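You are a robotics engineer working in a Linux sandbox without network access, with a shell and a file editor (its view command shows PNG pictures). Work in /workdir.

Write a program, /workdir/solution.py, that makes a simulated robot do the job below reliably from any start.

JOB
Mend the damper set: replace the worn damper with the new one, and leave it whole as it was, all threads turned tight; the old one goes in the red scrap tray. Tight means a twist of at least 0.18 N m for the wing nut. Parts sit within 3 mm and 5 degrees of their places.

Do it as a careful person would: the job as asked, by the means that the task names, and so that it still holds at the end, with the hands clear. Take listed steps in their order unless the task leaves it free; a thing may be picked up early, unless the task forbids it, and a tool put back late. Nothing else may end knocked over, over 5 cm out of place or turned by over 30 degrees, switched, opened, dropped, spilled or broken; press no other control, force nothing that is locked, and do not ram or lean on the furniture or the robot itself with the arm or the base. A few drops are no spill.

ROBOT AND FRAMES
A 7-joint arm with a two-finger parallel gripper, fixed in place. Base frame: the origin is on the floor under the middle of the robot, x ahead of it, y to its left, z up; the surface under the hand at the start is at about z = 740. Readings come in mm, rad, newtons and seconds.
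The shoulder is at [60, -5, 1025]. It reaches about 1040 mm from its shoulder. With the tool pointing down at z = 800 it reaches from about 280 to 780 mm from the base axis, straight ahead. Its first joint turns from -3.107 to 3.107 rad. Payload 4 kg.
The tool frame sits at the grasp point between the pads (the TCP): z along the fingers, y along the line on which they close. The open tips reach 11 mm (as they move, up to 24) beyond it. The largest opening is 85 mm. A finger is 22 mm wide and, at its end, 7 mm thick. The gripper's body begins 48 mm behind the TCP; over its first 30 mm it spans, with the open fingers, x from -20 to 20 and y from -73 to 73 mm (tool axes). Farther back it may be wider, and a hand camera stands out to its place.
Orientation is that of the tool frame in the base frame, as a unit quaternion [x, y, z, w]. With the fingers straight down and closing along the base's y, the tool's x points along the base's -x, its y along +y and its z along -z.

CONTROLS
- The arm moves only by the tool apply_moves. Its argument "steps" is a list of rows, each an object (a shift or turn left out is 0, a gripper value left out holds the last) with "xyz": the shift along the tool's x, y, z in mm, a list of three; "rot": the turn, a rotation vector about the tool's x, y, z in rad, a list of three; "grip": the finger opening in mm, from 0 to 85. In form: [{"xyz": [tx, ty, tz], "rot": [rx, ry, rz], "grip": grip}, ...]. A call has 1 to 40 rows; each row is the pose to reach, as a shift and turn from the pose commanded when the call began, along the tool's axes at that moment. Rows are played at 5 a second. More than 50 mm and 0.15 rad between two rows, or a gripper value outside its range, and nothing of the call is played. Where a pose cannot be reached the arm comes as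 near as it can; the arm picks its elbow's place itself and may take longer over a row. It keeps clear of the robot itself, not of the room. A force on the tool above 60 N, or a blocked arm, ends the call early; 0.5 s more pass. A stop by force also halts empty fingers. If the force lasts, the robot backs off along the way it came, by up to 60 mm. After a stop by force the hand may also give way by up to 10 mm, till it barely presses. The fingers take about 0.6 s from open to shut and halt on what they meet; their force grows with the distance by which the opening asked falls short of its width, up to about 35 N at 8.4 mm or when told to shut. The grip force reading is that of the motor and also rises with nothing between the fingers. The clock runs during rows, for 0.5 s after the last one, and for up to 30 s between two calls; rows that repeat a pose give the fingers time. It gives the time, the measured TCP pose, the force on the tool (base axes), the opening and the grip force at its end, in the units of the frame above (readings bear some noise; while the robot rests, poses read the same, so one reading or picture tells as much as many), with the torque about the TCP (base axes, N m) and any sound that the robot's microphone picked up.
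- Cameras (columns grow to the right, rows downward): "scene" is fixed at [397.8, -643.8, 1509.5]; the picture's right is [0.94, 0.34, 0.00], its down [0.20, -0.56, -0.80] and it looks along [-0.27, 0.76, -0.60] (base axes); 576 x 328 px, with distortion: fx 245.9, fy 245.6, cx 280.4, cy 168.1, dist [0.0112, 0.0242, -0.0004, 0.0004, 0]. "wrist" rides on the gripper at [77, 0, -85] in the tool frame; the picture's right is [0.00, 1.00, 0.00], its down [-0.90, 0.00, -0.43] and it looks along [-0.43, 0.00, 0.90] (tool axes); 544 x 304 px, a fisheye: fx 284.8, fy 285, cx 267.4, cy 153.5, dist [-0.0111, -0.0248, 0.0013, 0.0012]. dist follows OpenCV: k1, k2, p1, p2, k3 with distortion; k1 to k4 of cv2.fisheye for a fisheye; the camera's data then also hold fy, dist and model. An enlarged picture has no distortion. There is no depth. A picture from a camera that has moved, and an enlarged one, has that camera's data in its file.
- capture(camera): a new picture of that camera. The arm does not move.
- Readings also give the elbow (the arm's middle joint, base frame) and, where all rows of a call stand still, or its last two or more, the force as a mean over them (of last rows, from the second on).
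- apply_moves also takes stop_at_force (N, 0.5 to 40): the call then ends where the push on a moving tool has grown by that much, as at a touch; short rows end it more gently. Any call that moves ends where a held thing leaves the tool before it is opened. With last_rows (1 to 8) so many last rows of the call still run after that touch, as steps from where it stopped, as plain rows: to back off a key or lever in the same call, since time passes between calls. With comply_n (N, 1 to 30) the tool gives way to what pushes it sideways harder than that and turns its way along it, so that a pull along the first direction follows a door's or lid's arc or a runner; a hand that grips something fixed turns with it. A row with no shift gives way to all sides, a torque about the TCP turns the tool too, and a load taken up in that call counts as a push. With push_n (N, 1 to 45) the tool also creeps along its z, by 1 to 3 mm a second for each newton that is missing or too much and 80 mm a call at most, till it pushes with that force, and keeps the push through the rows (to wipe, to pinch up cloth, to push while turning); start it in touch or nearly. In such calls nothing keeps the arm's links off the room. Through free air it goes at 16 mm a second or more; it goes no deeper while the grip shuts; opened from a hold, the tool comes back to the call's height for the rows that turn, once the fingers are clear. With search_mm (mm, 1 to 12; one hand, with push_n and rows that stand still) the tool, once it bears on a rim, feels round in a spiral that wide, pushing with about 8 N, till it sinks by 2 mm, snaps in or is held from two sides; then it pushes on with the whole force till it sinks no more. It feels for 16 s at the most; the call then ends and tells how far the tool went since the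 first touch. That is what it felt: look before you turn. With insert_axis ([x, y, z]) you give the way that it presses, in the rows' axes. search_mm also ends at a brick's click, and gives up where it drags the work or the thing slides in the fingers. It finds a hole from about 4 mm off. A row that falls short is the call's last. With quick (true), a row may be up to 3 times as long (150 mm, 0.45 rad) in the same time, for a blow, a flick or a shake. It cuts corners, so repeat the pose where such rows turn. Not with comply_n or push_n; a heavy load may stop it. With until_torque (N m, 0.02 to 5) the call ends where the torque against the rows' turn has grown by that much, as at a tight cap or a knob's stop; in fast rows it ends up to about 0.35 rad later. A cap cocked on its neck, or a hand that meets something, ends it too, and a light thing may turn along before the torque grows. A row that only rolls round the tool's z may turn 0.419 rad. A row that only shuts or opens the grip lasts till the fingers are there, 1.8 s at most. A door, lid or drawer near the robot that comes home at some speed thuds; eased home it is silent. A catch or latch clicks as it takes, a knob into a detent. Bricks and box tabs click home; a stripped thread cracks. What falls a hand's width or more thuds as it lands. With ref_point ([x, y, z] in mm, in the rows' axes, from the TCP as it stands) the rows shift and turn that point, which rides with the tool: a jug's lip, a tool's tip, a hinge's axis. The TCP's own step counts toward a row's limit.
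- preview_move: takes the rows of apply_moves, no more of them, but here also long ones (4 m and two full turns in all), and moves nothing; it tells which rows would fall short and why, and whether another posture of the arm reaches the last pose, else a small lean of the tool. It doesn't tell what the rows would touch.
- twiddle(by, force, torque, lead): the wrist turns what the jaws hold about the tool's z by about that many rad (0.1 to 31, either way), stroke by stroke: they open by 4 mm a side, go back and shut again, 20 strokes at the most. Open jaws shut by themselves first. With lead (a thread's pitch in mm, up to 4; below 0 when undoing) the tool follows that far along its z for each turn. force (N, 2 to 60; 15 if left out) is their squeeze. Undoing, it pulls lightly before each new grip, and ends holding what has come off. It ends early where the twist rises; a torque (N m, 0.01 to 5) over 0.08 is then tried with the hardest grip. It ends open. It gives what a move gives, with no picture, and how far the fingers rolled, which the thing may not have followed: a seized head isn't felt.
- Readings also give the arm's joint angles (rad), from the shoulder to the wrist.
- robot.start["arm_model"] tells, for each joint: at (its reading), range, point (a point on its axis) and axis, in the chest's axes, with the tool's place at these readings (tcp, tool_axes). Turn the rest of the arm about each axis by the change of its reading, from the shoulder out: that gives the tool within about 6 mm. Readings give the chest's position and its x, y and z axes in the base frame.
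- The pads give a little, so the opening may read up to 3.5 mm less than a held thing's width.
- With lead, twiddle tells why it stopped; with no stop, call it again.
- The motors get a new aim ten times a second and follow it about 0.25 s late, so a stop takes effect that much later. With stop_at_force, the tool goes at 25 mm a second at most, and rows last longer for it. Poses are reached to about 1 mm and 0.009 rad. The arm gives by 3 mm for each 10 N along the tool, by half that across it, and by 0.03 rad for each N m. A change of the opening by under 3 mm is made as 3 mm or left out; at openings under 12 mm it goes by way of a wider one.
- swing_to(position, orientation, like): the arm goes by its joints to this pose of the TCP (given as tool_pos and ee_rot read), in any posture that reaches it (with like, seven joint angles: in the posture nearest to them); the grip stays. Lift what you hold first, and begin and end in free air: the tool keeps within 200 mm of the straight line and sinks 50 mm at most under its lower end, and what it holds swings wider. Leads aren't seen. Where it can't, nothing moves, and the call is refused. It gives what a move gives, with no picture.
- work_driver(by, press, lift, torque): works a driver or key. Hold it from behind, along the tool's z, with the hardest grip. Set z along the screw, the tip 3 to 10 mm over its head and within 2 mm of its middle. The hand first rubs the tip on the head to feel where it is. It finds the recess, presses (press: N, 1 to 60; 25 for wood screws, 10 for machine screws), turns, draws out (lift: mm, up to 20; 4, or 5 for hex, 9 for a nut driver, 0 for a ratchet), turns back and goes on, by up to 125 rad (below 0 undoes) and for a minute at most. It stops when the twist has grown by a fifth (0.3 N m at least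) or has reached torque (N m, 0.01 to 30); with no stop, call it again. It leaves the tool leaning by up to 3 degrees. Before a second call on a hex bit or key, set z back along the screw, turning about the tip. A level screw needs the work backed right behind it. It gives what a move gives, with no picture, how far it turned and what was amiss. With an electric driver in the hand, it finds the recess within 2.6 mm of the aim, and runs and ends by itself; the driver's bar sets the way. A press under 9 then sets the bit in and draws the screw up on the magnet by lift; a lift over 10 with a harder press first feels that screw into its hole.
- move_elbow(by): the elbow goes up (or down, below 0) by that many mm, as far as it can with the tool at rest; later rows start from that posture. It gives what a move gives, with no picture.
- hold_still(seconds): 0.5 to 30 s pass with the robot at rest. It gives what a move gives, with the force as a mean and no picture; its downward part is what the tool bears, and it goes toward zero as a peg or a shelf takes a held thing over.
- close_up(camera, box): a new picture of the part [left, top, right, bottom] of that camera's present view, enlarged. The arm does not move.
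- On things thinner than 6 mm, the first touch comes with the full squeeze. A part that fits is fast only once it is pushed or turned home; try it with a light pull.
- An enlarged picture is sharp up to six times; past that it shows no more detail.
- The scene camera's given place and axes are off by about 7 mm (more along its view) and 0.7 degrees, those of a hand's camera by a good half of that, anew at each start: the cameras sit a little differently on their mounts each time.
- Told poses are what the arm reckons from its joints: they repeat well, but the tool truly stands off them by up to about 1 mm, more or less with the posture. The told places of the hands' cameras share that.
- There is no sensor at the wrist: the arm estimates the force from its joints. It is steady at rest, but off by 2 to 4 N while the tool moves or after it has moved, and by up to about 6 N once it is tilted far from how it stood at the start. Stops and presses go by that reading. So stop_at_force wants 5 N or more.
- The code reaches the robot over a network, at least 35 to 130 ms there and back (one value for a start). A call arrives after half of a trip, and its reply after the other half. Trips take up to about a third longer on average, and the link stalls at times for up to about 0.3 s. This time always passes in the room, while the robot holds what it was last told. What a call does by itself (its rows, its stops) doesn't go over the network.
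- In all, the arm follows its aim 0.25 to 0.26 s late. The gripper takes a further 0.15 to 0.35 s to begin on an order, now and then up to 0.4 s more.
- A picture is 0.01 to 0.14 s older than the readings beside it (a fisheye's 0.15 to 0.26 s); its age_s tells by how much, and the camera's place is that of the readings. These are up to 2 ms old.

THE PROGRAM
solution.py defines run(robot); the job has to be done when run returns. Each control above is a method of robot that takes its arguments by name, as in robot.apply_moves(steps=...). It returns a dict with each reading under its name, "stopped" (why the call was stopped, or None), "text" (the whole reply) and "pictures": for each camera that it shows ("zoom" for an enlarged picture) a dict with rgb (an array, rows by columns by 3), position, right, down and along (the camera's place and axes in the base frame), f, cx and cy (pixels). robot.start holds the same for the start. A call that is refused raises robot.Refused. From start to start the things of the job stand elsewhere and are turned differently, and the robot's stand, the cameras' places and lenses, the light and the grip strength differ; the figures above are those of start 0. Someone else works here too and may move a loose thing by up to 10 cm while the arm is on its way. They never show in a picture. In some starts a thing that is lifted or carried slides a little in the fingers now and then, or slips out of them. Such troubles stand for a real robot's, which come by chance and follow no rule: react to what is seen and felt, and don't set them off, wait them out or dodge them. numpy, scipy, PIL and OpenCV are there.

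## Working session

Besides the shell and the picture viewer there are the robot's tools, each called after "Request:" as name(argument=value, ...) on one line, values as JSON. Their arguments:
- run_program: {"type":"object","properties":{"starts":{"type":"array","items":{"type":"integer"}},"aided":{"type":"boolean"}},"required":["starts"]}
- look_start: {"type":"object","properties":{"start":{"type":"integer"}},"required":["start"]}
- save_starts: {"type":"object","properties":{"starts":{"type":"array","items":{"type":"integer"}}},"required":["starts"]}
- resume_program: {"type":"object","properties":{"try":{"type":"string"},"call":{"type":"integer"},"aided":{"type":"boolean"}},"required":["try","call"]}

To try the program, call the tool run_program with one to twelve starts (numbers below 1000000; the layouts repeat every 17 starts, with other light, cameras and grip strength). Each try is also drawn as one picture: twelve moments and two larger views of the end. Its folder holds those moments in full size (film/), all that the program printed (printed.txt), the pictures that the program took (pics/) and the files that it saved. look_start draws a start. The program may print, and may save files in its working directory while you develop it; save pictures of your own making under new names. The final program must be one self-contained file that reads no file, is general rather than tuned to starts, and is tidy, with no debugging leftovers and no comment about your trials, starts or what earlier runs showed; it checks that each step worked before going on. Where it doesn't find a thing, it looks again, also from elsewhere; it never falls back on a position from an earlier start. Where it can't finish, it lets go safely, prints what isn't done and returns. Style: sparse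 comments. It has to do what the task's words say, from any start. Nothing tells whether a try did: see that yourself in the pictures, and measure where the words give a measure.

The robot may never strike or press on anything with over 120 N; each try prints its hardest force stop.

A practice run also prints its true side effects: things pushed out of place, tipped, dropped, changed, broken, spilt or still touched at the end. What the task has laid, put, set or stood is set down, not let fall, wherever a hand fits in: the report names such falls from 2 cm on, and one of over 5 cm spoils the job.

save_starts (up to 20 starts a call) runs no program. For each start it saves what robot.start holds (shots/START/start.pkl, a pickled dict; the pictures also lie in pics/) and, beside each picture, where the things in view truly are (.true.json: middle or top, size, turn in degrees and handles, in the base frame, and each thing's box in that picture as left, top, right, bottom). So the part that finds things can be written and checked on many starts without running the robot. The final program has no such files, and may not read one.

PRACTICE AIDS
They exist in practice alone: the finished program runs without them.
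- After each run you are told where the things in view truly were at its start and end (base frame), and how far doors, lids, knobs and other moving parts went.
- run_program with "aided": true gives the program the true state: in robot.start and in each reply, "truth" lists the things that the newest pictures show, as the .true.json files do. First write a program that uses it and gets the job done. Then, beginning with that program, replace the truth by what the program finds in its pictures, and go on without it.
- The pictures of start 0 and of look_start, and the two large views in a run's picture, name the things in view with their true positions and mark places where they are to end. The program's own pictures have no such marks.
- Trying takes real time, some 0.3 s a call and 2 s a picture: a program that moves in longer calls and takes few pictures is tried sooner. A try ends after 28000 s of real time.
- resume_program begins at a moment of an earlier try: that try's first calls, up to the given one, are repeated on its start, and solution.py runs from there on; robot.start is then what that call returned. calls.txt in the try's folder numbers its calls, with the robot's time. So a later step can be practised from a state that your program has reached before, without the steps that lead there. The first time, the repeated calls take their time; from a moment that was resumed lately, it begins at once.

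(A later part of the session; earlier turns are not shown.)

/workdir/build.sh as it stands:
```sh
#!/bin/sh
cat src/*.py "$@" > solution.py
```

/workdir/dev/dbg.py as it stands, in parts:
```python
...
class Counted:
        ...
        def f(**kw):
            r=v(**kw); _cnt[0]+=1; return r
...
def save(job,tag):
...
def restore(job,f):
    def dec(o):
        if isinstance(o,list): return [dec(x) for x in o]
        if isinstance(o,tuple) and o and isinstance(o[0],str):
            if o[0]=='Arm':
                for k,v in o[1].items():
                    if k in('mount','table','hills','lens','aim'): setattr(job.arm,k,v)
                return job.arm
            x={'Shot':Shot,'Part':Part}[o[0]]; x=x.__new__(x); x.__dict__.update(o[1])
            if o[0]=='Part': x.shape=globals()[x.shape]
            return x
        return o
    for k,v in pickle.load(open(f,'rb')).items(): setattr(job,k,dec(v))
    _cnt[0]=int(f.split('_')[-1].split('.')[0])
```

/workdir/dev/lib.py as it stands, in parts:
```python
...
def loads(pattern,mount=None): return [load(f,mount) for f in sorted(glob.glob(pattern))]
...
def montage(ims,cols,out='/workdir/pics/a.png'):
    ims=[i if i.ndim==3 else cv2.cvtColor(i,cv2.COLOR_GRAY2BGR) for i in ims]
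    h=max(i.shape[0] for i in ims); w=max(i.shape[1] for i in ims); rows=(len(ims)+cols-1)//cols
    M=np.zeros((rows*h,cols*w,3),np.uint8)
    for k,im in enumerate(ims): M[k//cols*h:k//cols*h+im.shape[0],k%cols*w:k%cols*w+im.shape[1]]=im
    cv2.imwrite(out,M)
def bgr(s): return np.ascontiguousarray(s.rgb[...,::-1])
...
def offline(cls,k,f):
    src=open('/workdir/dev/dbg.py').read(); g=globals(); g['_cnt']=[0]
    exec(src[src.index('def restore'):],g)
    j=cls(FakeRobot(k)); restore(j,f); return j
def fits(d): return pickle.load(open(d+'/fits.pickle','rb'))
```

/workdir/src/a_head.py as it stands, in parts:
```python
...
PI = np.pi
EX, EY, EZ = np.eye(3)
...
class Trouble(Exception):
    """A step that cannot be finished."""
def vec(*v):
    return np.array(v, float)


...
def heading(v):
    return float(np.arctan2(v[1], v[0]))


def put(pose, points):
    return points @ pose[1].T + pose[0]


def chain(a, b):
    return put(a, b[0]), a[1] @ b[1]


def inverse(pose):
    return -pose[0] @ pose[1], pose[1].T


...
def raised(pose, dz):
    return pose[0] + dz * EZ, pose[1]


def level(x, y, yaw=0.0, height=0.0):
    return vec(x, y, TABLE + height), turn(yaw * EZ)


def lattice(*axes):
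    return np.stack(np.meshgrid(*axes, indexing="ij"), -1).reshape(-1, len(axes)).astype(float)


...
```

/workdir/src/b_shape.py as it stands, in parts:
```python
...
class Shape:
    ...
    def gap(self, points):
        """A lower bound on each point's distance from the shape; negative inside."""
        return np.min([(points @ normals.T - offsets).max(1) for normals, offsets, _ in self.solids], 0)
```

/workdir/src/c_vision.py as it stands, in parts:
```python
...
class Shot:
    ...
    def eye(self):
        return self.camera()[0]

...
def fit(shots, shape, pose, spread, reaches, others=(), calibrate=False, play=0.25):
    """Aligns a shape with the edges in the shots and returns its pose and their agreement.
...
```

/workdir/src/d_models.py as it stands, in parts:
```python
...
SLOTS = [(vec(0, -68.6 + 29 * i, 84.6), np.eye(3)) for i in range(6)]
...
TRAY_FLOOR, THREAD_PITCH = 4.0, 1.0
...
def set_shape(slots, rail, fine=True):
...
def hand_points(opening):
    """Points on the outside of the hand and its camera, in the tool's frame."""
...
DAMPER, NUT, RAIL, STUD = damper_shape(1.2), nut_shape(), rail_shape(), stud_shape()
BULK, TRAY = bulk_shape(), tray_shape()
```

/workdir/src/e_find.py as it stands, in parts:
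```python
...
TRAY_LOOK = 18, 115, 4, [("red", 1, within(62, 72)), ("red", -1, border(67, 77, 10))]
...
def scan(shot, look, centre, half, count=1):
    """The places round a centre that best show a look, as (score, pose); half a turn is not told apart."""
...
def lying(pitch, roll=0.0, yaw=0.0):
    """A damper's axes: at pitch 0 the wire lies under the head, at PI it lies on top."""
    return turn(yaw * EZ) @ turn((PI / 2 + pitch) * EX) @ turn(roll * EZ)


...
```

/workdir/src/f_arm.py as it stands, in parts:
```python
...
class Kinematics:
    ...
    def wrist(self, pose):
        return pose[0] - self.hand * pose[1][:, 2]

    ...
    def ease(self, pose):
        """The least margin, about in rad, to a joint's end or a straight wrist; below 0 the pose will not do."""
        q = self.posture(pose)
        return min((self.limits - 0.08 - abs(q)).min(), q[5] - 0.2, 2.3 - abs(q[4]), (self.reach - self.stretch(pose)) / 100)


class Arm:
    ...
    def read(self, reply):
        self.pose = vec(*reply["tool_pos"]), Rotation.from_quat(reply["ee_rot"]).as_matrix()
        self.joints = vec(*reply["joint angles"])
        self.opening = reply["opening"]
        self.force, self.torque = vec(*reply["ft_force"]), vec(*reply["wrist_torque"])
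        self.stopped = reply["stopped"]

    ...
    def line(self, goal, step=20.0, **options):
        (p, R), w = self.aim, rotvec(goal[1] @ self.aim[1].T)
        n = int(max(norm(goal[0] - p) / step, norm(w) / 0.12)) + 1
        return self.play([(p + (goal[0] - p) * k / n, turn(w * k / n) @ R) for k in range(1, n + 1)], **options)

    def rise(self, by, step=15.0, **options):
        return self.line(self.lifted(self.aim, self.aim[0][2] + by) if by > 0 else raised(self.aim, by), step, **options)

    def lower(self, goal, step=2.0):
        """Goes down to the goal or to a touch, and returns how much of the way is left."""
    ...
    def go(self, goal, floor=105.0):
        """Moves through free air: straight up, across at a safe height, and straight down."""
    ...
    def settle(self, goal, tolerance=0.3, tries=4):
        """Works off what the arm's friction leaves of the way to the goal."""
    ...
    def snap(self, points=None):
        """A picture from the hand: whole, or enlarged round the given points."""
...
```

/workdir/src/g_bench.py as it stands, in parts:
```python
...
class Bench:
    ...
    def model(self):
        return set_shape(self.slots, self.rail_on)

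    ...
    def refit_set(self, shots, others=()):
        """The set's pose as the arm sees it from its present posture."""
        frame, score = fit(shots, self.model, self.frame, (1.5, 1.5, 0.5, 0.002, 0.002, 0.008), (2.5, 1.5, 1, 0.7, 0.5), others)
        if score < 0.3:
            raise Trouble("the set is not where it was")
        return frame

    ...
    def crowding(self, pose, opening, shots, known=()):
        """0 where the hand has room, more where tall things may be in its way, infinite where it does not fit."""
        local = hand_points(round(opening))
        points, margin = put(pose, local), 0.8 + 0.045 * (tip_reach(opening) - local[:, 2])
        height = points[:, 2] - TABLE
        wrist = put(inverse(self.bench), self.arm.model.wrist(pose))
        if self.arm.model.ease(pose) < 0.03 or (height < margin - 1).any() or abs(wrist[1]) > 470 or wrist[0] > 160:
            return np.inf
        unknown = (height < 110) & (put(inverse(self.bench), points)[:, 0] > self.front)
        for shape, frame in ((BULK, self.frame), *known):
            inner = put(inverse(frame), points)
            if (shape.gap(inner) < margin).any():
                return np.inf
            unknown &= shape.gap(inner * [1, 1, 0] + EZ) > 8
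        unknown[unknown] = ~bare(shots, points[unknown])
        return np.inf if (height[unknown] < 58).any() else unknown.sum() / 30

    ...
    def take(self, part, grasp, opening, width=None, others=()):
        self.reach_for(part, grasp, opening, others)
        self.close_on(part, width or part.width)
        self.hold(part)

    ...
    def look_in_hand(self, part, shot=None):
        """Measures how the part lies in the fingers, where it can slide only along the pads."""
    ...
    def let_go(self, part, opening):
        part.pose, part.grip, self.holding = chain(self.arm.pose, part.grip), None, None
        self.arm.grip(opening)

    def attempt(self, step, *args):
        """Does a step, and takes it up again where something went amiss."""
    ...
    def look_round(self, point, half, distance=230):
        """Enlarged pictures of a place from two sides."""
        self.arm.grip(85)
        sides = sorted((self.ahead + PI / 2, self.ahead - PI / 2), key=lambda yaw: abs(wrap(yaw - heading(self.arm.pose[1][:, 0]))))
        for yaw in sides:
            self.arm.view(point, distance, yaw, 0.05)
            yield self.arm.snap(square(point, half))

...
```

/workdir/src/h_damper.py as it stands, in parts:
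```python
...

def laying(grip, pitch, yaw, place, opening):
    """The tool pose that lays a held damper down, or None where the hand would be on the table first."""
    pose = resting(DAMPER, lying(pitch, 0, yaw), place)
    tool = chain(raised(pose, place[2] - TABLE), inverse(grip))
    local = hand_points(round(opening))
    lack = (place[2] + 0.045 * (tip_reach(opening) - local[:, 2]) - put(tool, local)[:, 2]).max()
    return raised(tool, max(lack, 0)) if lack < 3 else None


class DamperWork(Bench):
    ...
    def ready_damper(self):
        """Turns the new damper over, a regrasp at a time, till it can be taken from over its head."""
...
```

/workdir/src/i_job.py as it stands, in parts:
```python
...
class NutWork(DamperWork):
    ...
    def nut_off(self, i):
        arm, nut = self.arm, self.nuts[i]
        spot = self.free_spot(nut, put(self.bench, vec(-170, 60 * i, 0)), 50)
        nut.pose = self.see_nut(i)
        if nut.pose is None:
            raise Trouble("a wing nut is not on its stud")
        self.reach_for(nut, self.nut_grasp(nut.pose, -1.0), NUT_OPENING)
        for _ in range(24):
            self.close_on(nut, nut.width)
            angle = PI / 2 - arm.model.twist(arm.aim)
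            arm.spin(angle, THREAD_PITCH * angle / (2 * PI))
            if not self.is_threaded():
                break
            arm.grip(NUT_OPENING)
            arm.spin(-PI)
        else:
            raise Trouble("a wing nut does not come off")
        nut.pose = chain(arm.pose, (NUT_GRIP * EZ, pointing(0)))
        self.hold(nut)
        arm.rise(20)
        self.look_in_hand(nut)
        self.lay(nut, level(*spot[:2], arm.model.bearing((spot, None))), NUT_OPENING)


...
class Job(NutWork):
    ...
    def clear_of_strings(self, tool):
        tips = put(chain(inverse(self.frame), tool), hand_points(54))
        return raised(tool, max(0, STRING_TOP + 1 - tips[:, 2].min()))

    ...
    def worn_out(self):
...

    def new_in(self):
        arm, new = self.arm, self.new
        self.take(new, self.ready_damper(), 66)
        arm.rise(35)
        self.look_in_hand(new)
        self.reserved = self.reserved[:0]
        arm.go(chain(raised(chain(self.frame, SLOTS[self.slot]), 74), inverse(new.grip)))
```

```bash
cd /workdir && grep -v 'scan\|spin\|shut' runs/017_start9/log.txt | tail -n +8 | cut -c1-220; grep 'spin\|shut' runs/017_start9/log.txt | sed -n '4,12p;36,46p' | cut -c1-200
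```

```text
[52 77s]   fit best:measure_damper<find_damper<ready_damper DAMPER [13, 14] 0.64 [649.25 -73.57 754.86] rv[ 19.  115.5 118.1]
[61 89s] spot new damper [ 359.51 -209.87  740.  ] [-220. -320.    0.]
[67 98s]   fit reach_for<take<ready_damper DAMPER [17] 0.77 [649.44 -73.5  755.2 ] rv[ 19.4 115.5 118.1] d [0.18 0.07 0.34] [ 0.06  0.18 -0.24]
[69 100s] lower reach_for<take<ready_damper left 0.0 p [648.4 -77.  765.3] err [ 0.22 -0.02  0.3 ] [-0.06 -0.12 -0.17] F [-0.2  1.   3.4] T [-0.22  0.   -0.14] g 65.9 q [-0.45  0.98 -0.26  1.33 -0.18  0.83  1.66] 
[74 105s]   fit look_in_hand<ready_damper<attempt DAMPER [18] 0.96 [-0.08  0.04 11.08] rv[-55.   55.5 -77.1] d [-0.05  0.29  0.35] [-0.09 -0.08 -0.08]
[79 119s] STOP play<line<lower stopped in row 10: the force on the tool changed by as much as was asked; the commanded pose now lies on the row's line, as far along as the tool got
[81 121s] lower lay<ready_damper<attempt left 5.8 p [ 357.8 -214.2  762.6] err [0. 0. 0.] [0. 0. 0.] F [-1.8  1.4  1.9] T [-0.22 -0.23 -0.16] g 54.0 q [-0.83  0.73  0.11  1.99 -0.63  0.72 -0.51] 
[83 123s] let go new damper [ 359.35 -210.3   752.35] rv[128.6 -25.6 -11.5]
[99 148s]   fit best:measure_damper<find_damper<ready_damper DAMPER [20, 21] 0.61 [ 359.35 -210.16  751.78] rv[129.8 -25.3 -12. ]
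[107 161s]   fit reach_for<take<ready_damper DAMPER [23] 0.79 [ 359.49 -210.24  752.19] rv[130.6 -25.6 -11.3] d [ 0.14 -0.08  0.41] [ 0.67 -0.75  0.14]
[109 164s] lower reach_for<take<ready_damper left 0.0 p [ 363.3 -200.2  762.9] err [-0.44 -0.16 -0.18] [ 0.14  0.22 -0.33] F [-1.6 -0.6  0.7] T [ 0.17 -0.26  0.27] g 65.9 q [0.13 0.93 0.14 2.03 0.92 0.84 0.31] 
[114 169s] TROUBLE check_hold<play<line a part slipped out of the fingers
[115 170s] let go new damper [ 358.39 -210.04  787.49] rv[130.6 -25.6 -11.3]
[128 191s]   fit best:measure_damper<find_damper<ready_damper DAMPER [25, 26] 0.61 [ 366.83 -196.84  751.63] rv[130.  -23.4 -11.7]
[134 198s] spot new damper [ 359.51 -209.87  740.  ] [-220. -320.    0.]
[139 206s]   fit reach_for<take<ready_damper DAMPER [29] 0.77 [ 366.92 -197.06  752.1 ] rv[130.8 -24.  -10.7] d [ 0.09 -0.22  0.46] [ 0.66 -1.06 -0.07]
[141 209s] lower reach_for<take<ready_damper left 0.0 p [ 372.  -186.6  763. ] err [ 1.    0.18 -0.29] [-0.08  0.   -0.14] F [-2.3 -0.2  1.3] T [ 0.16 -0.19  0.29] g 65.9 q [0.1  0.93 0.04 2.01 0.96 0.92 0.26] 
[148 215s]   fit look_in_hand<ready_damper<attempt DAMPER [30] 0.78 [ 1.67  0.06 15.69] rv[ 0.8  2.2 90.9] d [ 0.21  0.11 -0.07] [-0.21  1.18  0.54]
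[153 232s] STOP play<line<lower stopped in row 10: the force on the tool changed by as much as was asked; the commanded pose now lies on the row's line, as far along as the tool got
[155 233s] lower lay<ready_damper<attempt left 6.8 p [ 372.7 -207.1  761.9] err [-0.8 -0.1  0.4] [-0.4   0.32  0.04] F [-0.9 -1.3  3.6] T [ 0.13 -0.6  -0.13] g 54.0 q [-0.16  1.12  0.21  1.38  0.23  1.44 -2.71] 
[157 236s] let go new damper [ 359.79 -209.85  753.29] rv[ -87.1 -106.5   52.9]
[162 253s] SWING go<view<search p [ 331.  -209.5  969.7] err [0. 0. 0.] [0. 0. 0.] F [-1.3  2.   0.1] T [-0.05 -0.03  0.11] g 85.3 q [-0.94  0.02  0.03  2.21 -0.52  0.74  1.33] 
[173 269s]   fit best:measure_damper<find_damper<ready_damper DAMPER [32, 33] 0.62 [ 368.96 -207.64  744.69] rv[-63.5 -78.   77.4]
[177 276s] SAVED ready
[181 281s] spot wing nut [429.63 220.11 740.  ] [-150.  110.    0.]
[190 296s]   fit best:see_nut<nut_off<run NUT [36, 37] 0.97 [579.79   2.23 854.75] rv[-0.1  0.1 89.9]
[196 307s]   fit reach_for<nut_off<run NUT [38] 0.97 [579.43   1.98 854.8 ] rv[-0.1  0.2 90. ] d [-0.35 -0.25  0.05] [-0.08  0.08  0.06]
[198 310s] lower reach_for<nut_off<run left 0.0 p [578.8   1.6 880.4] err [-0.63 -0.38 -0.35] [-0.   -0.32 -0.15] F [-1.1  0.5  2.8] T [-0.02 -0.1   0.  ] g 43.9 q [ 0.18  0.65  0.29  1.51 -0.21  1.01 -1.4 ] 
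[284 443s]   fit look_in_hand<nut_off<run NUT [39] 0.5 [-0.64  0.13 25.71] rv[-179.9   -0.3   -0.2] d [-0.64  0.13 -0.29] [ 0.11 -0.15  0.21]
[284 443s]   fit best:look_in_hand<nut_off<run NUT [39] 0.54 [-0.76  0.18 25.6 ] rv[179.5  -3.4   2.8]
[290 456s] STOP play<line<lower stopped in row 10: the force on the tool changed by as much as was asked; the commanded pose now lies on the row's line, as far along as the tool got
[292 458s] lower lay<nut_off<run left 6.0 p [429.3 220.5 765.6] err [0.2 0.1 0. ] [0. 0. 0.] F [-1.3 -0.2  2.7] T [ 0.06 -0.16  0.08] g 13.0 q [ 0.47  0.69 -0.08  1.94  0.1   0.48 -0.12] 
[294 460s] let go wing nut [429.31 220.55 739.99] rv[ 0.   0.  30.9]
[295 461s] SAVED nut0
[299 466s] spot wing nut [429.61 160.11 740.  ] [-150.   50.    0.]
[306 479s]   fit best:see_nut<nut_off<run NUT [41, 42] 0.94 [579.71 218.18 854.59] rv[-0.   0.2 90. ]
[311 488s]   fit reach_for<nut_off<run NUT [43] 0.95 [579.47 217.71 854.64] rv[ 0.   0.2 89.8] d [-0.24 -0.47  0.05] [ 0.    0.05 -0.17]
[313 491s] lower reach_for<nut_off<run left 0.0 p [579.3 217.  880.3] err [-0.17 -0.71 -0.29] [-0.16 -0.16 -0.5 ] F [-0.5  1.3  3. ] T [-0.19  0.06  0.07] g 44.6 q [ 0.58  0.75  0.34  1.32 -0.25  1.11 -1.79] 
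[392 618s]   fit look_in_hand<nut_off<run NUT [44] 0.44 [-0.59  0.12 25.77] rv[179.9  -0.5  -0.1] d [-0.59  0.12 -0.23] [-0.08  0.07 -0.3 ]
[392 618s]   fit best:look_in_hand<nut_off<run NUT [44] 0.52 [-0.88  0.1  25.79] rv[-179.9    2.6   -3.3]
[397 629s] STOP play<line<lower stopped in row 10: the force on the tool changed by as much as was asked; the commanded pose now lies on the row's line, as far along as the tool got
[399 631s] lower lay<nut_off<run left 6.0 p [430.2 159.9 765.8] err [0.2 0.1 0.1] [0. 0. 0.] F [-0.6  0.3  3. ] T [ 0.   -0.15 -0.01] g 13.0 q [ 0.47  0.65  0.1   2.04 -0.15  0.41  0.12] 
[401 633s] let go wing nut [430.3  159.81 739.99] rv[-0.   0.  23.5]
[402 634s] SAVED nut1
[407 640s] spot rail [329.66 340.13 740.  ] [-250.  230.    0.]
[412 647s]   fit reach_for<take<rail_off RAIL [46] 0.88 [579.52 110.41 839.54] rv[-0.2  0.1 -0.1] d [-0.08  0.35  0.01] [-0.12 -0.   -0.05]
[414 649s] lower reach_for<take<rail_off left 0.0 p [579.5 147.9 864.3] err [-0.12 -0.55 -1.18] [-0.24  0.08 -0.09] F [-0.6  1.7  1.5] T [-0.08 -0.03  0.05] g 40.0 q [ 0.1   0.74 -0.32  1.41  0.26  1.03  1.1 ] 
[421 656s]   fit look_in_hand<rail_off<run RAIL [47] 0.9 [-38.83  -0.2   26.09] rv[127.  127.2   1. ] d [-0.19  0.17  0.05] [ 0.08 -0.11  0.17]
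[425 666s] STOP play<line<lower stopped in row 10: the force on the tool changed by as much as was asked; the commanded pose now lies on the row's line, as far along as the tool got
[427 668s] lower lay<rail_off<run left 6.8 p [329.2 379.5 767.3] err [0.  0.  0.2] [ 0.24 -0.08 -0.  ] F [-0.1 -0.8  2.2] T [0.06 0.   0.15] g 18.0 q [ 0.76  0.77 -0.29  1.79  0.34  0.62  0.33] 
[429 670s] let go rail [329.18 340.94 740.76] rv[0.2 0.1 0.1]
[430 671s] SAVED rail
[444 689s]   fit reach_for<take<worn_out DAMPER [50] 0.81 [579.49  99.89 824.3 ] rv[ 0.4 -0.2 -0.2] d [-0.3   0.29  0.15] [ 0.51 -0.3  -0.22]
[446 691s] lower reach_for<take<worn_out left 0.0 p [579.9  91.4 837.9] err [ 0.41 -0.15  0.48] [-0.06  0.09  0.05] F [-2.   0.4  2.4] T [-0.29 -0.28 -0.13] g 65.5 q [-0.05  0.81  0.18  1.55 -0.83  1.1  -0.88] 
[453 700s]   fit look_in_hand<worn_out<run DAMPER [51] 0.78 [ 0.24  0.15 15.08] rv[ 107.3 -107.6  -32.5] d [-0.38 -0.04 -0.35] [-0.69  0.49  0.13]
[453 700s] TROUBLE into_tray<worn_out<run there is no room to reach into the tray
[201 312s] shut p [579.8   1.4 881.3] err [ 0.37 -0.58  0.55] [-0.   -0.16  0.42] F [-0.1  0.5  1.5] T [ 0.03 -0.01  0.04] g 14.0 q [ 0.17  0.66  0.29  1.5  -0.21  1.02 -1.4 ] 
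[203 316s] spin 3.15 3.15 p [579.8   2.8 882. ] err [0.37 0.82 0.75] [ 0.24 -0.08  0.59] F [-1.5  4.6  1.2] T [-0.05  0.    0.03] g 14.0 q [-0.57  0.98 -1.19  1.46  0.91  1.31  0.9 ] 
[207 323s] spin -3.14 -3.14 p [580.    1.3 881. ] err [ 0.57 -0.68 -0.25] [-0.32 -0.16  0.59] F [-1.7  1.2  1.2] T [-0.04 -0.2   0.  ] g 43.9 q [ 0.61  0.9   1.16  1.52 -0.84  1.28 -0.9 ] 
[208 324s] shut p [579.9   1.3 880.9] err [ 0.47 -0.68 -0.35] [-0.32 -0.16  0.59] F [-1.5  1.1  1.2] T [-0.05 -0.18 -0.01] g 14.0 q [ 0.61  0.9   1.16  1.52 -0.84  1.28 -0.9 ] 
[210 328s] spin 3.14 3.14 p [579.8   2.8 881.6] err [ 0.37  0.82 -0.15] [ 0.   -0.32  0.43] F [-1.5  4.9  1.8] T [-0.11 -0.26 -0.12] g 14.0 q [-0.57  0.98 -1.19  1.47  0.92  1.31  0.89] 
[214 334s] spin -3.14 -3.14 p [579.5   1.6 882.2] err [ 0.07 -0.38  0.45] [ 0.   -0.32  0.11] F [-1.   0.9  1.1] T [-0.05 -0.32 -0.11] g 43.9 q [ 0.61  0.89  1.16  1.52 -0.84  1.28 -0.91] 
[215 335s] shut p [579.7   1.3 881.7] err [ 0.27 -0.68 -0.05] [-0.08 -0.24  0.19] F [0.9 0.5 1.4] T [ 0.   -0.34 -0.04] g 14.0 q [ 0.61  0.89  1.16  1.52 -0.84  1.28 -0.91] 
[217 339s] spin 3.14 3.14 p [579.7   1.2 882.4] err [ 0.27 -0.78  0.15] [ 0.08 -0.08  0.27] F [-1.5  3.2  0.6] T [-0.28 -0.22  0.01] g 13.0 q [-0.57  0.98 -1.19  1.46  0.92  1.32  0.9 ] 
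[221 345s] spin -3.14 -3.14 p [580.    1.1 882.9] err [ 0.57 -0.88  0.65] [-0.08 -0.08 -0.06] F [-1.1 -0.1  0.5] T [ 0.06 -0.05 -0.03] g 43.9 q [ 0.61  0.9   1.16  1.51 -0.84  1.29 -0.91] 
[277 434s] spin -3.14 -3.14 p [579.7   1.7 887. ] err [ 0.27 -0.28  0.75] [-0.08 -0.24  0.11] F [-2.   1.1  1.6] T [ 0.01 -0.34  0.05] g 43.9 q [ 0.61  0.89  1.17  1.51 -0.84  1.29 -0.91] 
[278 436s] shut p [579.8   1.2 886.1] err [ 0.37 -0.78 -0.15] [-0.08 -0.24  0.11] F [-1.8  1.3  2. ] T [-0.03 -0.29  0.05] g 13.0 q [ 0.61  0.89  1.17  1.51 -0.84  1.29 -0.91] 
[280 439s] spin 3.14 3.14 p [579.8   2.4 888.2] err [0.37 0.42 1.45] [ 0.41 -0.24  0.75] F [-2.   4.4 -0.4] T [ 0.14 -0.25 -0.01] g 13.0 q [-0.58  0.97 -1.19  1.46  0.91  1.32  0.91] 
[316 494s] shut p [579.6 217.7 881.3] err [ 0.13 -0.01  0.71] [-0.08 -0.08  0.07] F [-0.6  1.6  1.6] T [-0.16 -0.04  0.03] g 14.0 q [ 0.58  0.75  0.34  1.32 -0.25  1.11 -1.78] 
[318 499s] spin 3.54 3.54 p [579.5 218.6 882. ] err [0.03 0.89 0.85] [ 0.19 -0.13  0.27] F [-0.8  2.6 -1.5] T [ 0.15 -0.23 -0.06] g 14.0 q [-0.09  1.   -1.09  1.28  0.88  1.35  1.  ] 
[322 505s] spin -3.14 -3.14 p [579.7 217.8 881.1] err [ 0.23  0.09 -0.05] [ 0.22 -0.29  0.11] F [-1.7  1.3  0.6] T [-0.04 -0.22 -0.07] g 43.9 q [ 0.95  1.01  1.23  1.34 -0.95  1.41 -0.93] 
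[323 507s] shut p [580.  217.5 881. ] err [ 0.53 -0.21 -0.15] [ 0.22 -0.29  0.27] F [-0.9  1.8  0.5] T [-0.07 -0.27 -0.06] g 14.0 q [ 0.95  1.01  1.23  1.34 -0.94  1.41 -0.93] 
[325 510s] spin 3.14 3.14 p [579.5 218.2 882.1] err [0.03 0.49 0.45] [ 0.22 -0.29  0.52] F [-2.   3.6  0.2] T [ 0.09 -0.22  0.01] g 14.0 q [-0.09  1.   -1.1   1.29  0.88  1.35  1.  ] 
[329 516s] spin -3.14 -3.14 p [579.5 218.1 881.9] err [0.03 0.39 0.25] [ 0.25 -0.44 -0.15] F [-1.8  0.5  1.6] T [ 0.07 -0.27  0.01] g 43.9 q [ 0.95  1.01  1.24  1.35 -0.95  1.41 -0.93] 
[330 518s] shut p [579.7 217.8 882.6] err [0.23 0.09 0.95] [ 0.13 -0.22 -0.15] F [-2.2  0.8  0.8] T [ 0.   -0.27  0.08] g 14.0 q [ 0.95  1.01  1.23  1.34 -0.94  1.41 -0.94] 
[332 522s] spin 3.14 3.14 p [579.6 217.9 883.1] err [0.13 0.19 0.95] [ 0.16 -0.38  0.36] F [-3.3  1.8  0.5] T [ 0.09 -0.5   0.05] g 14.0 q [-0.09  1.   -1.09  1.29  0.88  1.35  1.  ] 
```

```bash
cd /workdir && cat > /tmp/v.py <<'E'
exec(open('/workdir/dev/lib.py').read())
j=offline(Job,9,'runs/017_start9/state_rail_430.pickle')
F={f[0]:f for f in fits('runs/017_start9')}
grip=F[453][4][0]
S=loads('runs/017_start9/049*')+loads('runs/017_start9/039*')+loads('runs/017_start9/047*')+loads('runs/017_start9/051*')
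shot=S[0]; sc,p=scan(shot,TRAY_LOOK,vec(461,351,740),40)[0]; print(sc,p)
tray=level(*p[0][:2],heading(p[1][:,0]))
for pitch in (PI,3.45):
  for yaw in np.arange(16)*PI/8:
    place = tray[0] + TRAY_FLOOR * EZ + 20 * lying(pitch, 0, yaw)[:, 2] * [1, 1, 0]
    tool = laying(grip, pitch, yaw, place, 54)
    if not tool: print(pitch,None); break
    pts=put(raised(tool,2),hand_points(66))
    print(pitch,round(yaw,2),round(j.arm.model.ease(tool),2),put(inverse(j.bench),j.arm.model.wrist(tool)),TRAY.gap(put(inverse(tray),pts)).min().round(1),BULK.gap(put(inverse(j.frame),pts)).min().round(1),j.crowding(raised(tool, 2), 66, [shot]+j.overview, [(TRAY, tray)]))
montage([bgr(s) for s in S],4)
E
python3 /tmp/v.py
```

```text
0.9421766400337219 (array([462., 352., 758.]), array([[-0.04, -1.  ,  0.  ],
       [ 1.  , -0.04,  0.  ],
       [ 0.  ,  0.  ,  1.  ]]))
3.141592653589793 None
3.45 None
```

View /workdir/pics/a.png

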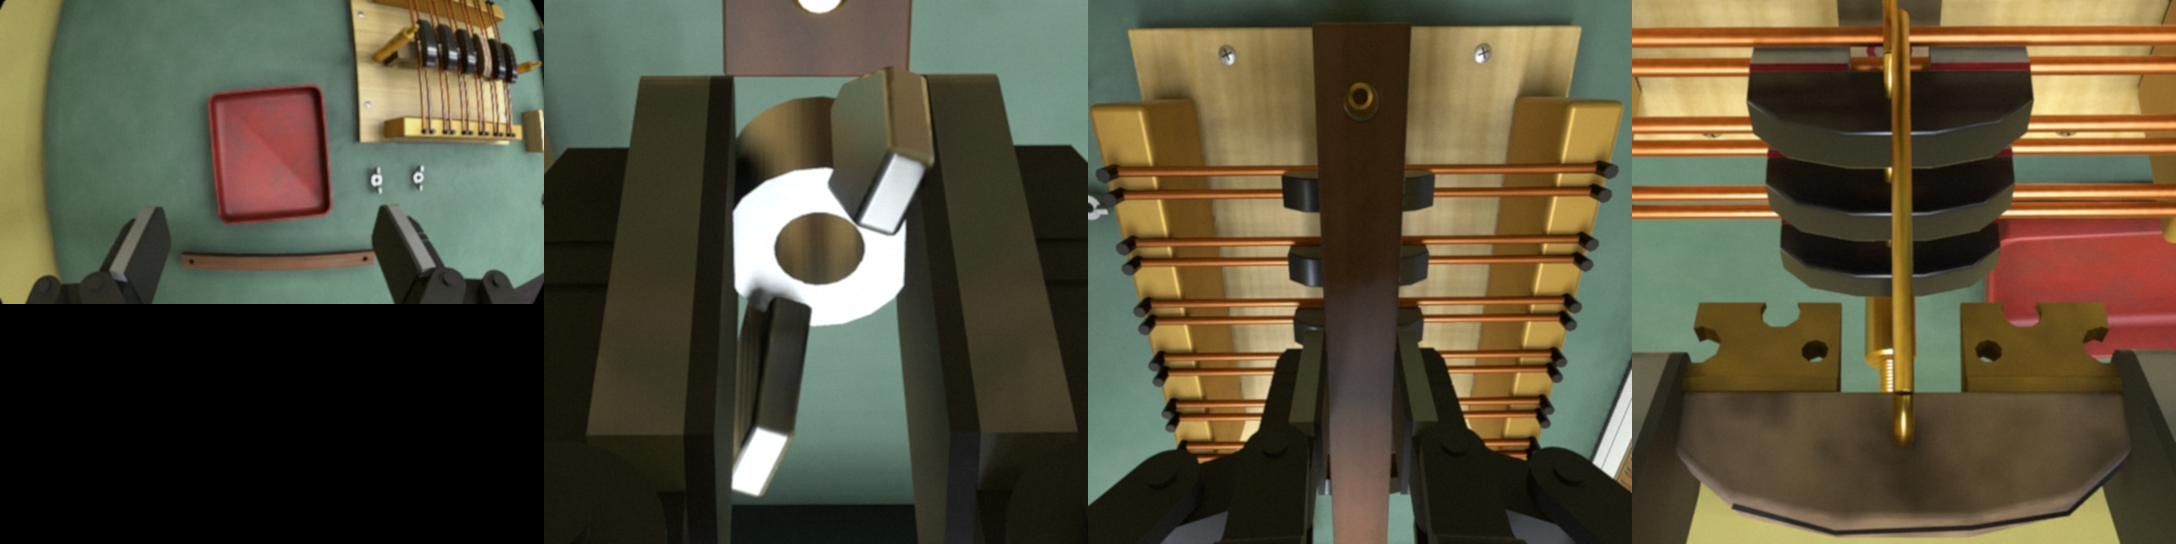

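```bash
cd /workdir && python3 - <<'E'
s=open('src/h_damper.py').read()
s=s.replace('def laying(grip, pitch, yaw, place, opening):','def laying(grip, pitch, yaw, place, opening, drop=3.0):').replace('if lack < 3 else None','if lack < drop else None')
open('src/h_damper.py','w').write(s)
s=open('src/g_bench.py').read()
s=s.replace('''        for shape, frame in ((BULK, self.frame), *known):
''','''        parked = [(part.shape, part.pose) for part in (*self.nuts, self.rail) if part.pose and part is not self.holding]
        for shape, frame in ((BULK, self.frame), *parked, *known):
''')
open('src/g_bench.py','w').write(s)
s=open('src/i_job.py').read()
s=s.replace('''        arm.rise(20)
        self.look_in_hand(nut)
''','''        arm.rise(20)
''')
s=s.replace("tool = laying(grip, pitch, yaw, place, 54)","tool = laying(grip, pitch, yaw, place, 54, 9)")
i=s.index('    def new_in')
s=s[:i]+'''    def aim_at(self, part, seat, height, points):
        """Brings the held part over its seat in the set, by a picture that shows both. Returns the seat."""
        arm = self.arm
        shot = arm.snap(put(self.frame, points))
        self.look_in_hand(part, shot)
        seat = chain(self.refit_set([shot], [(part.shape, chain(arm.pose, part.grip))]), seat)
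        goal = chain(raised(seat, height), inverse(part.grip))
        arm.line(goal, 5.0)
        arm.settle(goal)
        return seat

    def new_in(self):
        arm, new, slot = self.arm, self.new, SLOTS[self.slot]
        if self.holding is not new:
            self.take(new, self.ready_damper(), 66)
            arm.rise(35)
        self.look_in_hand(new)
        self.reserved = self.reserved[:0]
        arm.go(chain(raised(chain(self.frame, slot), 76), inverse(new.grip)))
        for height in (76, 36):
            seat = self.aim_at(new, slot, 36, put(slot, lattice([-40, 40], [-14, 0], [-30, height + 12])))
        for x, y in ((0, 0), (0, 2), (0, -2), (2, 0), (-2, 0), (0, 4), (0, -4)):
            goal = self.clear_of_strings(chain(chain(seat, (vec(x, y, 0), np.eye(3))), inverse(new.grip)))
            arm.line(raised(goal, 34 - (chain(goal, new.grip)[0] - seat[0])[2]))
            if arm.lower(goal, 1.5) < 10:
                break
            arm.rise(4)
        else:
            raise Trouble("the new damper's wire does not find its bushing")
        self.let_go(new, 66)
        self.slots = tuple(sorted(self.slots + (self.slot,)))
        arm.rise(40)
'''
open('src/i_job.py','w').write(s)
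E
cat > dev/e4.py <<'E'
def run(robot):
    j=Job(Counted(robot)); restore(j,'/workdir/runs/017_start9/state_rail_430.pickle')
    j.worn_out(); save(j,'worn'); j.attempt(j.new_in); save(j,'new')
    S=list(j.look_round(put(j.frame,SLOTS[2][0]),45,170))
    fit(S,DAMPER,chain(j.frame,SLOTS[2]),(2,2,4,.05,.05,.05),(4,2.5,1.5,1,.6),[(set_shape((0,1,3,4,5),False),j.frame)])
    j.refit_set(S)
E
python3 - <<'E'
s=open('/workdir/dev/dbg.py').read()
s=s.replace("            if o[0]=='Arm':\n","            if o[0]=='Arm':\n                job.arm.held,job.arm.load=o[1]['held'],o[1]['load']\n")
s=s.replace("    _cnt[0]=int(f.split","    if job.holding: job.holding=next(p for p in (*job.nuts,job.rail,job.new,job.worn) if p.grip is not None)\n    _cnt[0]=int(f.split")
open('/workdir/dev/dbg.py','w').write(s)
E
./build.sh dev/dbg.py dev/e4.py
```

```text
(no output)
```

Request:
resume_program(try="017_start9", call=430, aided=true)

```text
start 9: the program crashed; ended at 852 s after 128 calls; force stops 0; side effects: dm damper4 is still touched; picture: runs/018_start9/film.png
truly, at the start (base frame, mm): damper middle [580.0, 181.0, 802.0], turned -90.0 degrees; damper middle [580.0, 152.0, 802.0], turned -90.0 degrees; damper middle [580.0, 123.0, 802.0], turned -90.0 degrees; new damper middle [642.0, -96.0, 751.0], turned -109.0 degrees; damper middle [580.0, 65.0, 802.0], turned -90.0 degrees; damper middle [580.0, 36.0, 802.0], turned -90.0 degrees; damper rail middle [580.0, 110.0, 848.0], turned -90.0 degrees; wing nut middle [580.0, 218.0, 865.0], turned -90.0 degrees; wing nut middle [580.0, 2.0, 865.0], turned -90.0 degrees; worn damper middle [580.0, 94.0, 802.0], turned -90.0 degrees; red scrap tray top [461.0, 351.0, 744.0], turned 95.0 degrees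; damper stand middle [502.0, -118.0, 766.0], turned -80.0 degrees; scrap tray middle [461.0, 351.0, 752.0], turned -85.0 degrees; key slip middle [590.0, -199.0, 757.0], turned 0.0 degrees
truly, at the end (base frame, mm): damper middle [580.0, 181.0, 802.0], turned -90.0 degrees; damper middle [580.0, 152.0, 802.0], turned -90.0 degrees; damper middle [580.0, 123.0, 802.0], turned -90.0 degrees; new damper middle [580.0, 97.0, 989.0], turned -90.0 degrees; damper middle [580.0, 65.0, 802.0], turned -90.0 degrees; damper middle [580.0, 36.0, 802.0], turned -90.0 degrees; damper rail middle [330.0, 341.0, 748.0], turned -90.0 degrees; wing nut middle [431.0, 160.0, 749.0], turned 0.0 degrees; wing nut middle [429.0, 221.0, 749.0], turned -173.0 degrees; worn damper middle [462.0, 350.0, 755.0], turned -1.0 degrees; red scrap tray top [461.0, 351.0, 744.0], turned 95.0 degrees; damper stand middle [502.0, -118.0, 766.0], turned -80.0 degrees; leaflet middle [869.0, 85.0, 873.0], turned -93.0 degrees; key slip middle [590.0, -199.0, 757.0], turned 0.0 degrees; scrap tray middle [461.0, 351.0, 752.0], turned -85.0 degrees; bass key block middle [562.0, -257.0, 784.0], turned -90.0 degrees
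Traceback (most recent call last):
  File "solution.py", line 784, in swing
    self.read(self.robot.swing_to(position=end[0].tolist(), like=self.model.posture(end).tolist(),
              ~~~~~~~~~~~~~~~~~~~^^^^^^^^^^^^^^^^^^^^^^^^^^^^^^^^^^^^^^^^^^^^^^^^^^^^^^^^^^^^^^^^^
  File "solution.py", line 1453, in f
    r=v(**kw); _cnt[0]+=1; return r
Refused: it found no way there; nothing moved

During handling of the above exception, another exception occurred:

Traceback (most recent call last):
  File "solution.py", line 1484, in run
    j.worn_out(); save(j,'worn'); j.attempt(j.new_in); save(j,'new')
                                  ~~~~~~~~~^^^^^^^^^^
  File "solution.py", line 1071, in attempt
    raise last
  File "solution.py", line 1065, in attempt
    return step(*args)
  File "solution.py", line 1376, in new_in
    arm.go(chain(raised(chain(self.frame, slot), 76), inverse(new.grip)))
    ~~~~~~^^^^^^^^^^^^^^^^^^^^^^^^^^^^^^^^^^^^^^^^^^^^^^^^^^^^^^^^^^^^^^^
  File "solution.py", line 1417, in _w
    r=f(*a,**k); after(r,*a,**k); return r
  File "solution.py", line 774, in go
    self.swing(goal)
    ~~~~~~~~~~^^^^^^
  File "solution.py", line 1417, in _w
    r=f(*a,**k); after(r,*a,**k); return r
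  File "solution.py", line 787, in swing
    raise Trouble(f"the arm finds no way: {refusal}")
<run_path>.Trouble: the arm finds no way: it found no way there; nothing moved
```

```bash
cd /workdir && grep -v 'scan\|spin\|shut\|STOP play<line<lower' runs/018_start9/log.txt | cut -c1-220 | head -30
```

```text
[443 688s]   fit reach_for<take<worn_out DAMPER [3] 0.82 [579.84 100.02 824.32] rv[ 0.4 -0.2 -0.3] d [0.04 0.42 0.17] [ 0.51 -0.3  -0.33]
[445 691s] lower reach_for<take<worn_out left 0.0 p [579.2  91.5 836.5] err [-0.62 -0.19 -0.92] [ 0.02 -0.09 -0.07] F [-0.2  0.   3.2] T [-0.25 -0.17  0.01] g 65.5 q [-0.06  0.81  0.16  1.56 -0.83  1.08 -0.88] 
[452 700s]   fit look_in_hand<worn_out<run DAMPER [4] 0.72 [ 0.68  0.23 15.79] rv[ 107.6 -107.9  -33.4] d [-0.01  0.19 -0.31] [-0.71  0.35 -0.11]
[456 709s] go lay<worn_out<run p [427.8 349.3 775.8] err [-0.18 -1.03  0.17] [ 0.12  0.2  -0.28] F [-1.6  0.2  0.7] T [0.17 0.03 0.06] g 54.0 q [ 1.87  1.19  1.06  2.12  1.17 -0.16 -2.57] 
[459 714s] lower lay<worn_out<run left 5.9 p [428.  349.5 765.5] err [-0.4  0.5  0. ] [ 0.11 -0.    0.05] F [-0.7  0.9  1.6] T [ 0.05  0.07 -0.08] g 54.0 q [ 1.87  1.22  1.06  2.11  1.12 -0.18 -2.55] 
[461 716s] let go worn damper [439.9  349.23 755.1 ] rv[-62.4 -62.3  73.2]
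[462 717s] SAVED worn
[467 734s] SWING go<view<search p [ 339.4 -207.8  969.3] err [0. 0. 0.] [0. 0. 0.] F [0.1 2.1 0.4] T [-0.24  0.1  -0.12] g 85.3 q [-0.76  0.02  0.18  2.22 -0.53  0.72  1.32] 
[478 750s]   fit best:measure_damper<find_damper<ready_damper DAMPER [6, 7] 0.64 [ 369.03 -207.66  745.32] rv[-63.5 -77.7  77.7]
[484 764s] SWING go<reach_for<take p [ 359.4 -209.5  972.7] err [0. 0. 0.] [0. 0. 0.] F [-1.1  1.2  0.7] T [ 0.09  0.1  -0.15] g 66.2 q [-1.44  0.38  0.02  2.41 -1.32  1.14  2.76] 
[485 768s] go reach_for<take<new_in p [ 359.6 -209.3  785.1] err [-0.13  0.25 -0.45] [-0.27  0.03 -0.21] F [-1.5  0.5  0.3] T [ 0.11  0.1  -0.09] g 66.2 q [-2.2   1.56 -1.06  2.39 -0.85 -0.16  2.78] 
[487 769s]   fit reach_for<take<new_in DAMPER [9] 0.81 [ 369.34 -207.95  745.48] rv[-63.6 -77.9  77.5] d [ 0.31 -0.29  0.16] [ 0.09 -0.16 -0.  ]
[489 772s] lower reach_for<take<new_in left 0.0 p [ 359.6 -210.4  760.3] err [-0.44 -0.57 -0.25] [-0.27  0.03 -0.21] F [-0.8  0.4 -0.1] T [0.07 0.1  0.09] g 66.2 q [-2.19  1.59 -0.98  2.36 -0.57 -0.13  2.57] 
[496 778s]   fit look_in_hand<new_in<attempt DAMPER [10] 0.86 [-7.57  0.15 15.13] rv[ 111.1 -110.8  -29. ] d [ 0.91 -0.13 -0.04] [-0.16  0.3  -0.04]
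[501 795s] TROUBLE swing<go<new_in the arm finds no way: it found no way there; nothing moved
[504 797s]   fit look_in_hand<new_in<attempt DAMPER [11] 0.86 [-7.2   0.12 14.87] rv[ 110.3 -109.9  -30.2] d [ 0.37 -0.03 -0.27] [-0.02  1.33  0.02]
[508 803s] TROUBLE swing<go<new_in the arm finds no way: it found no way there; nothing moved
[511 805s]   fit look_in_hand<new_in<attempt DAMPER [12] 0.96 [-6.82  0.08 14.69] rv[ 109.  -108.8  -31.8] d [ 0.38 -0.04 -0.17] [-0.05  1.94 -0.06]
[515 811s] TROUBLE swing<go<new_in the arm finds no way: it found no way there; nothing moved
[518 813s]   fit look_in_hand<new_in<attempt DAMPER [13] 0.94 [-6.82  0.11 14.72] rv[ 108.7 -108.5  -32.2] d [-0.    0.03  0.02] [ 0.    0.43 -0.02]
[522 819s] TROUBLE swing<go<new_in the arm finds no way: it found no way there; nothing moved
[525 821s]   fit look_in_hand<new_in<attempt DAMPER [14] 0.95 [-6.85  0.11 14.81] rv[ 108.5 -108.5  -32.2] d [-0.03 -0.    0.09] [-0.17  0.15 -0.1 ]
[529 827s] TROUBLE swing<go<new_in the arm finds no way: it found no way there; nothing moved
[532 829s]   fit look_in_hand<new_in<attempt DAMPER [15] 0.96 [-6.91  0.14 14.86] rv[ 108.4 -108.5  -32.3] d [-0.07  0.03  0.06] [ 0.02  0.09 -0.01]
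[536 835s] TROUBLE swing<go<new_in the arm finds no way: it found no way there; nothing moved
[539 838s]   fit look_in_hand<new_in<attempt DAMPER [16] 0.96 [-6.95  0.12 14.93] rv[ 108.4 -108.4  -32.3] d [-0.04 -0.03  0.07] [-0.03  0.06  0.  ]
[543 844s] TROUBLE swing<go<new_in the arm finds no way: it found no way there; nothing moved
[546 846s]   fit look_in_hand<new_in<attempt DAMPER [17] 0.96 [-6.98  0.12 14.99] rv[ 108.3 -108.4  -32.3] d [-0.03 -0.    0.06] [-0.03  0.03 -0.01]
[550 852s] TROUBLE swing<go<new_in the arm finds no way: it found no way there; nothing moved
```

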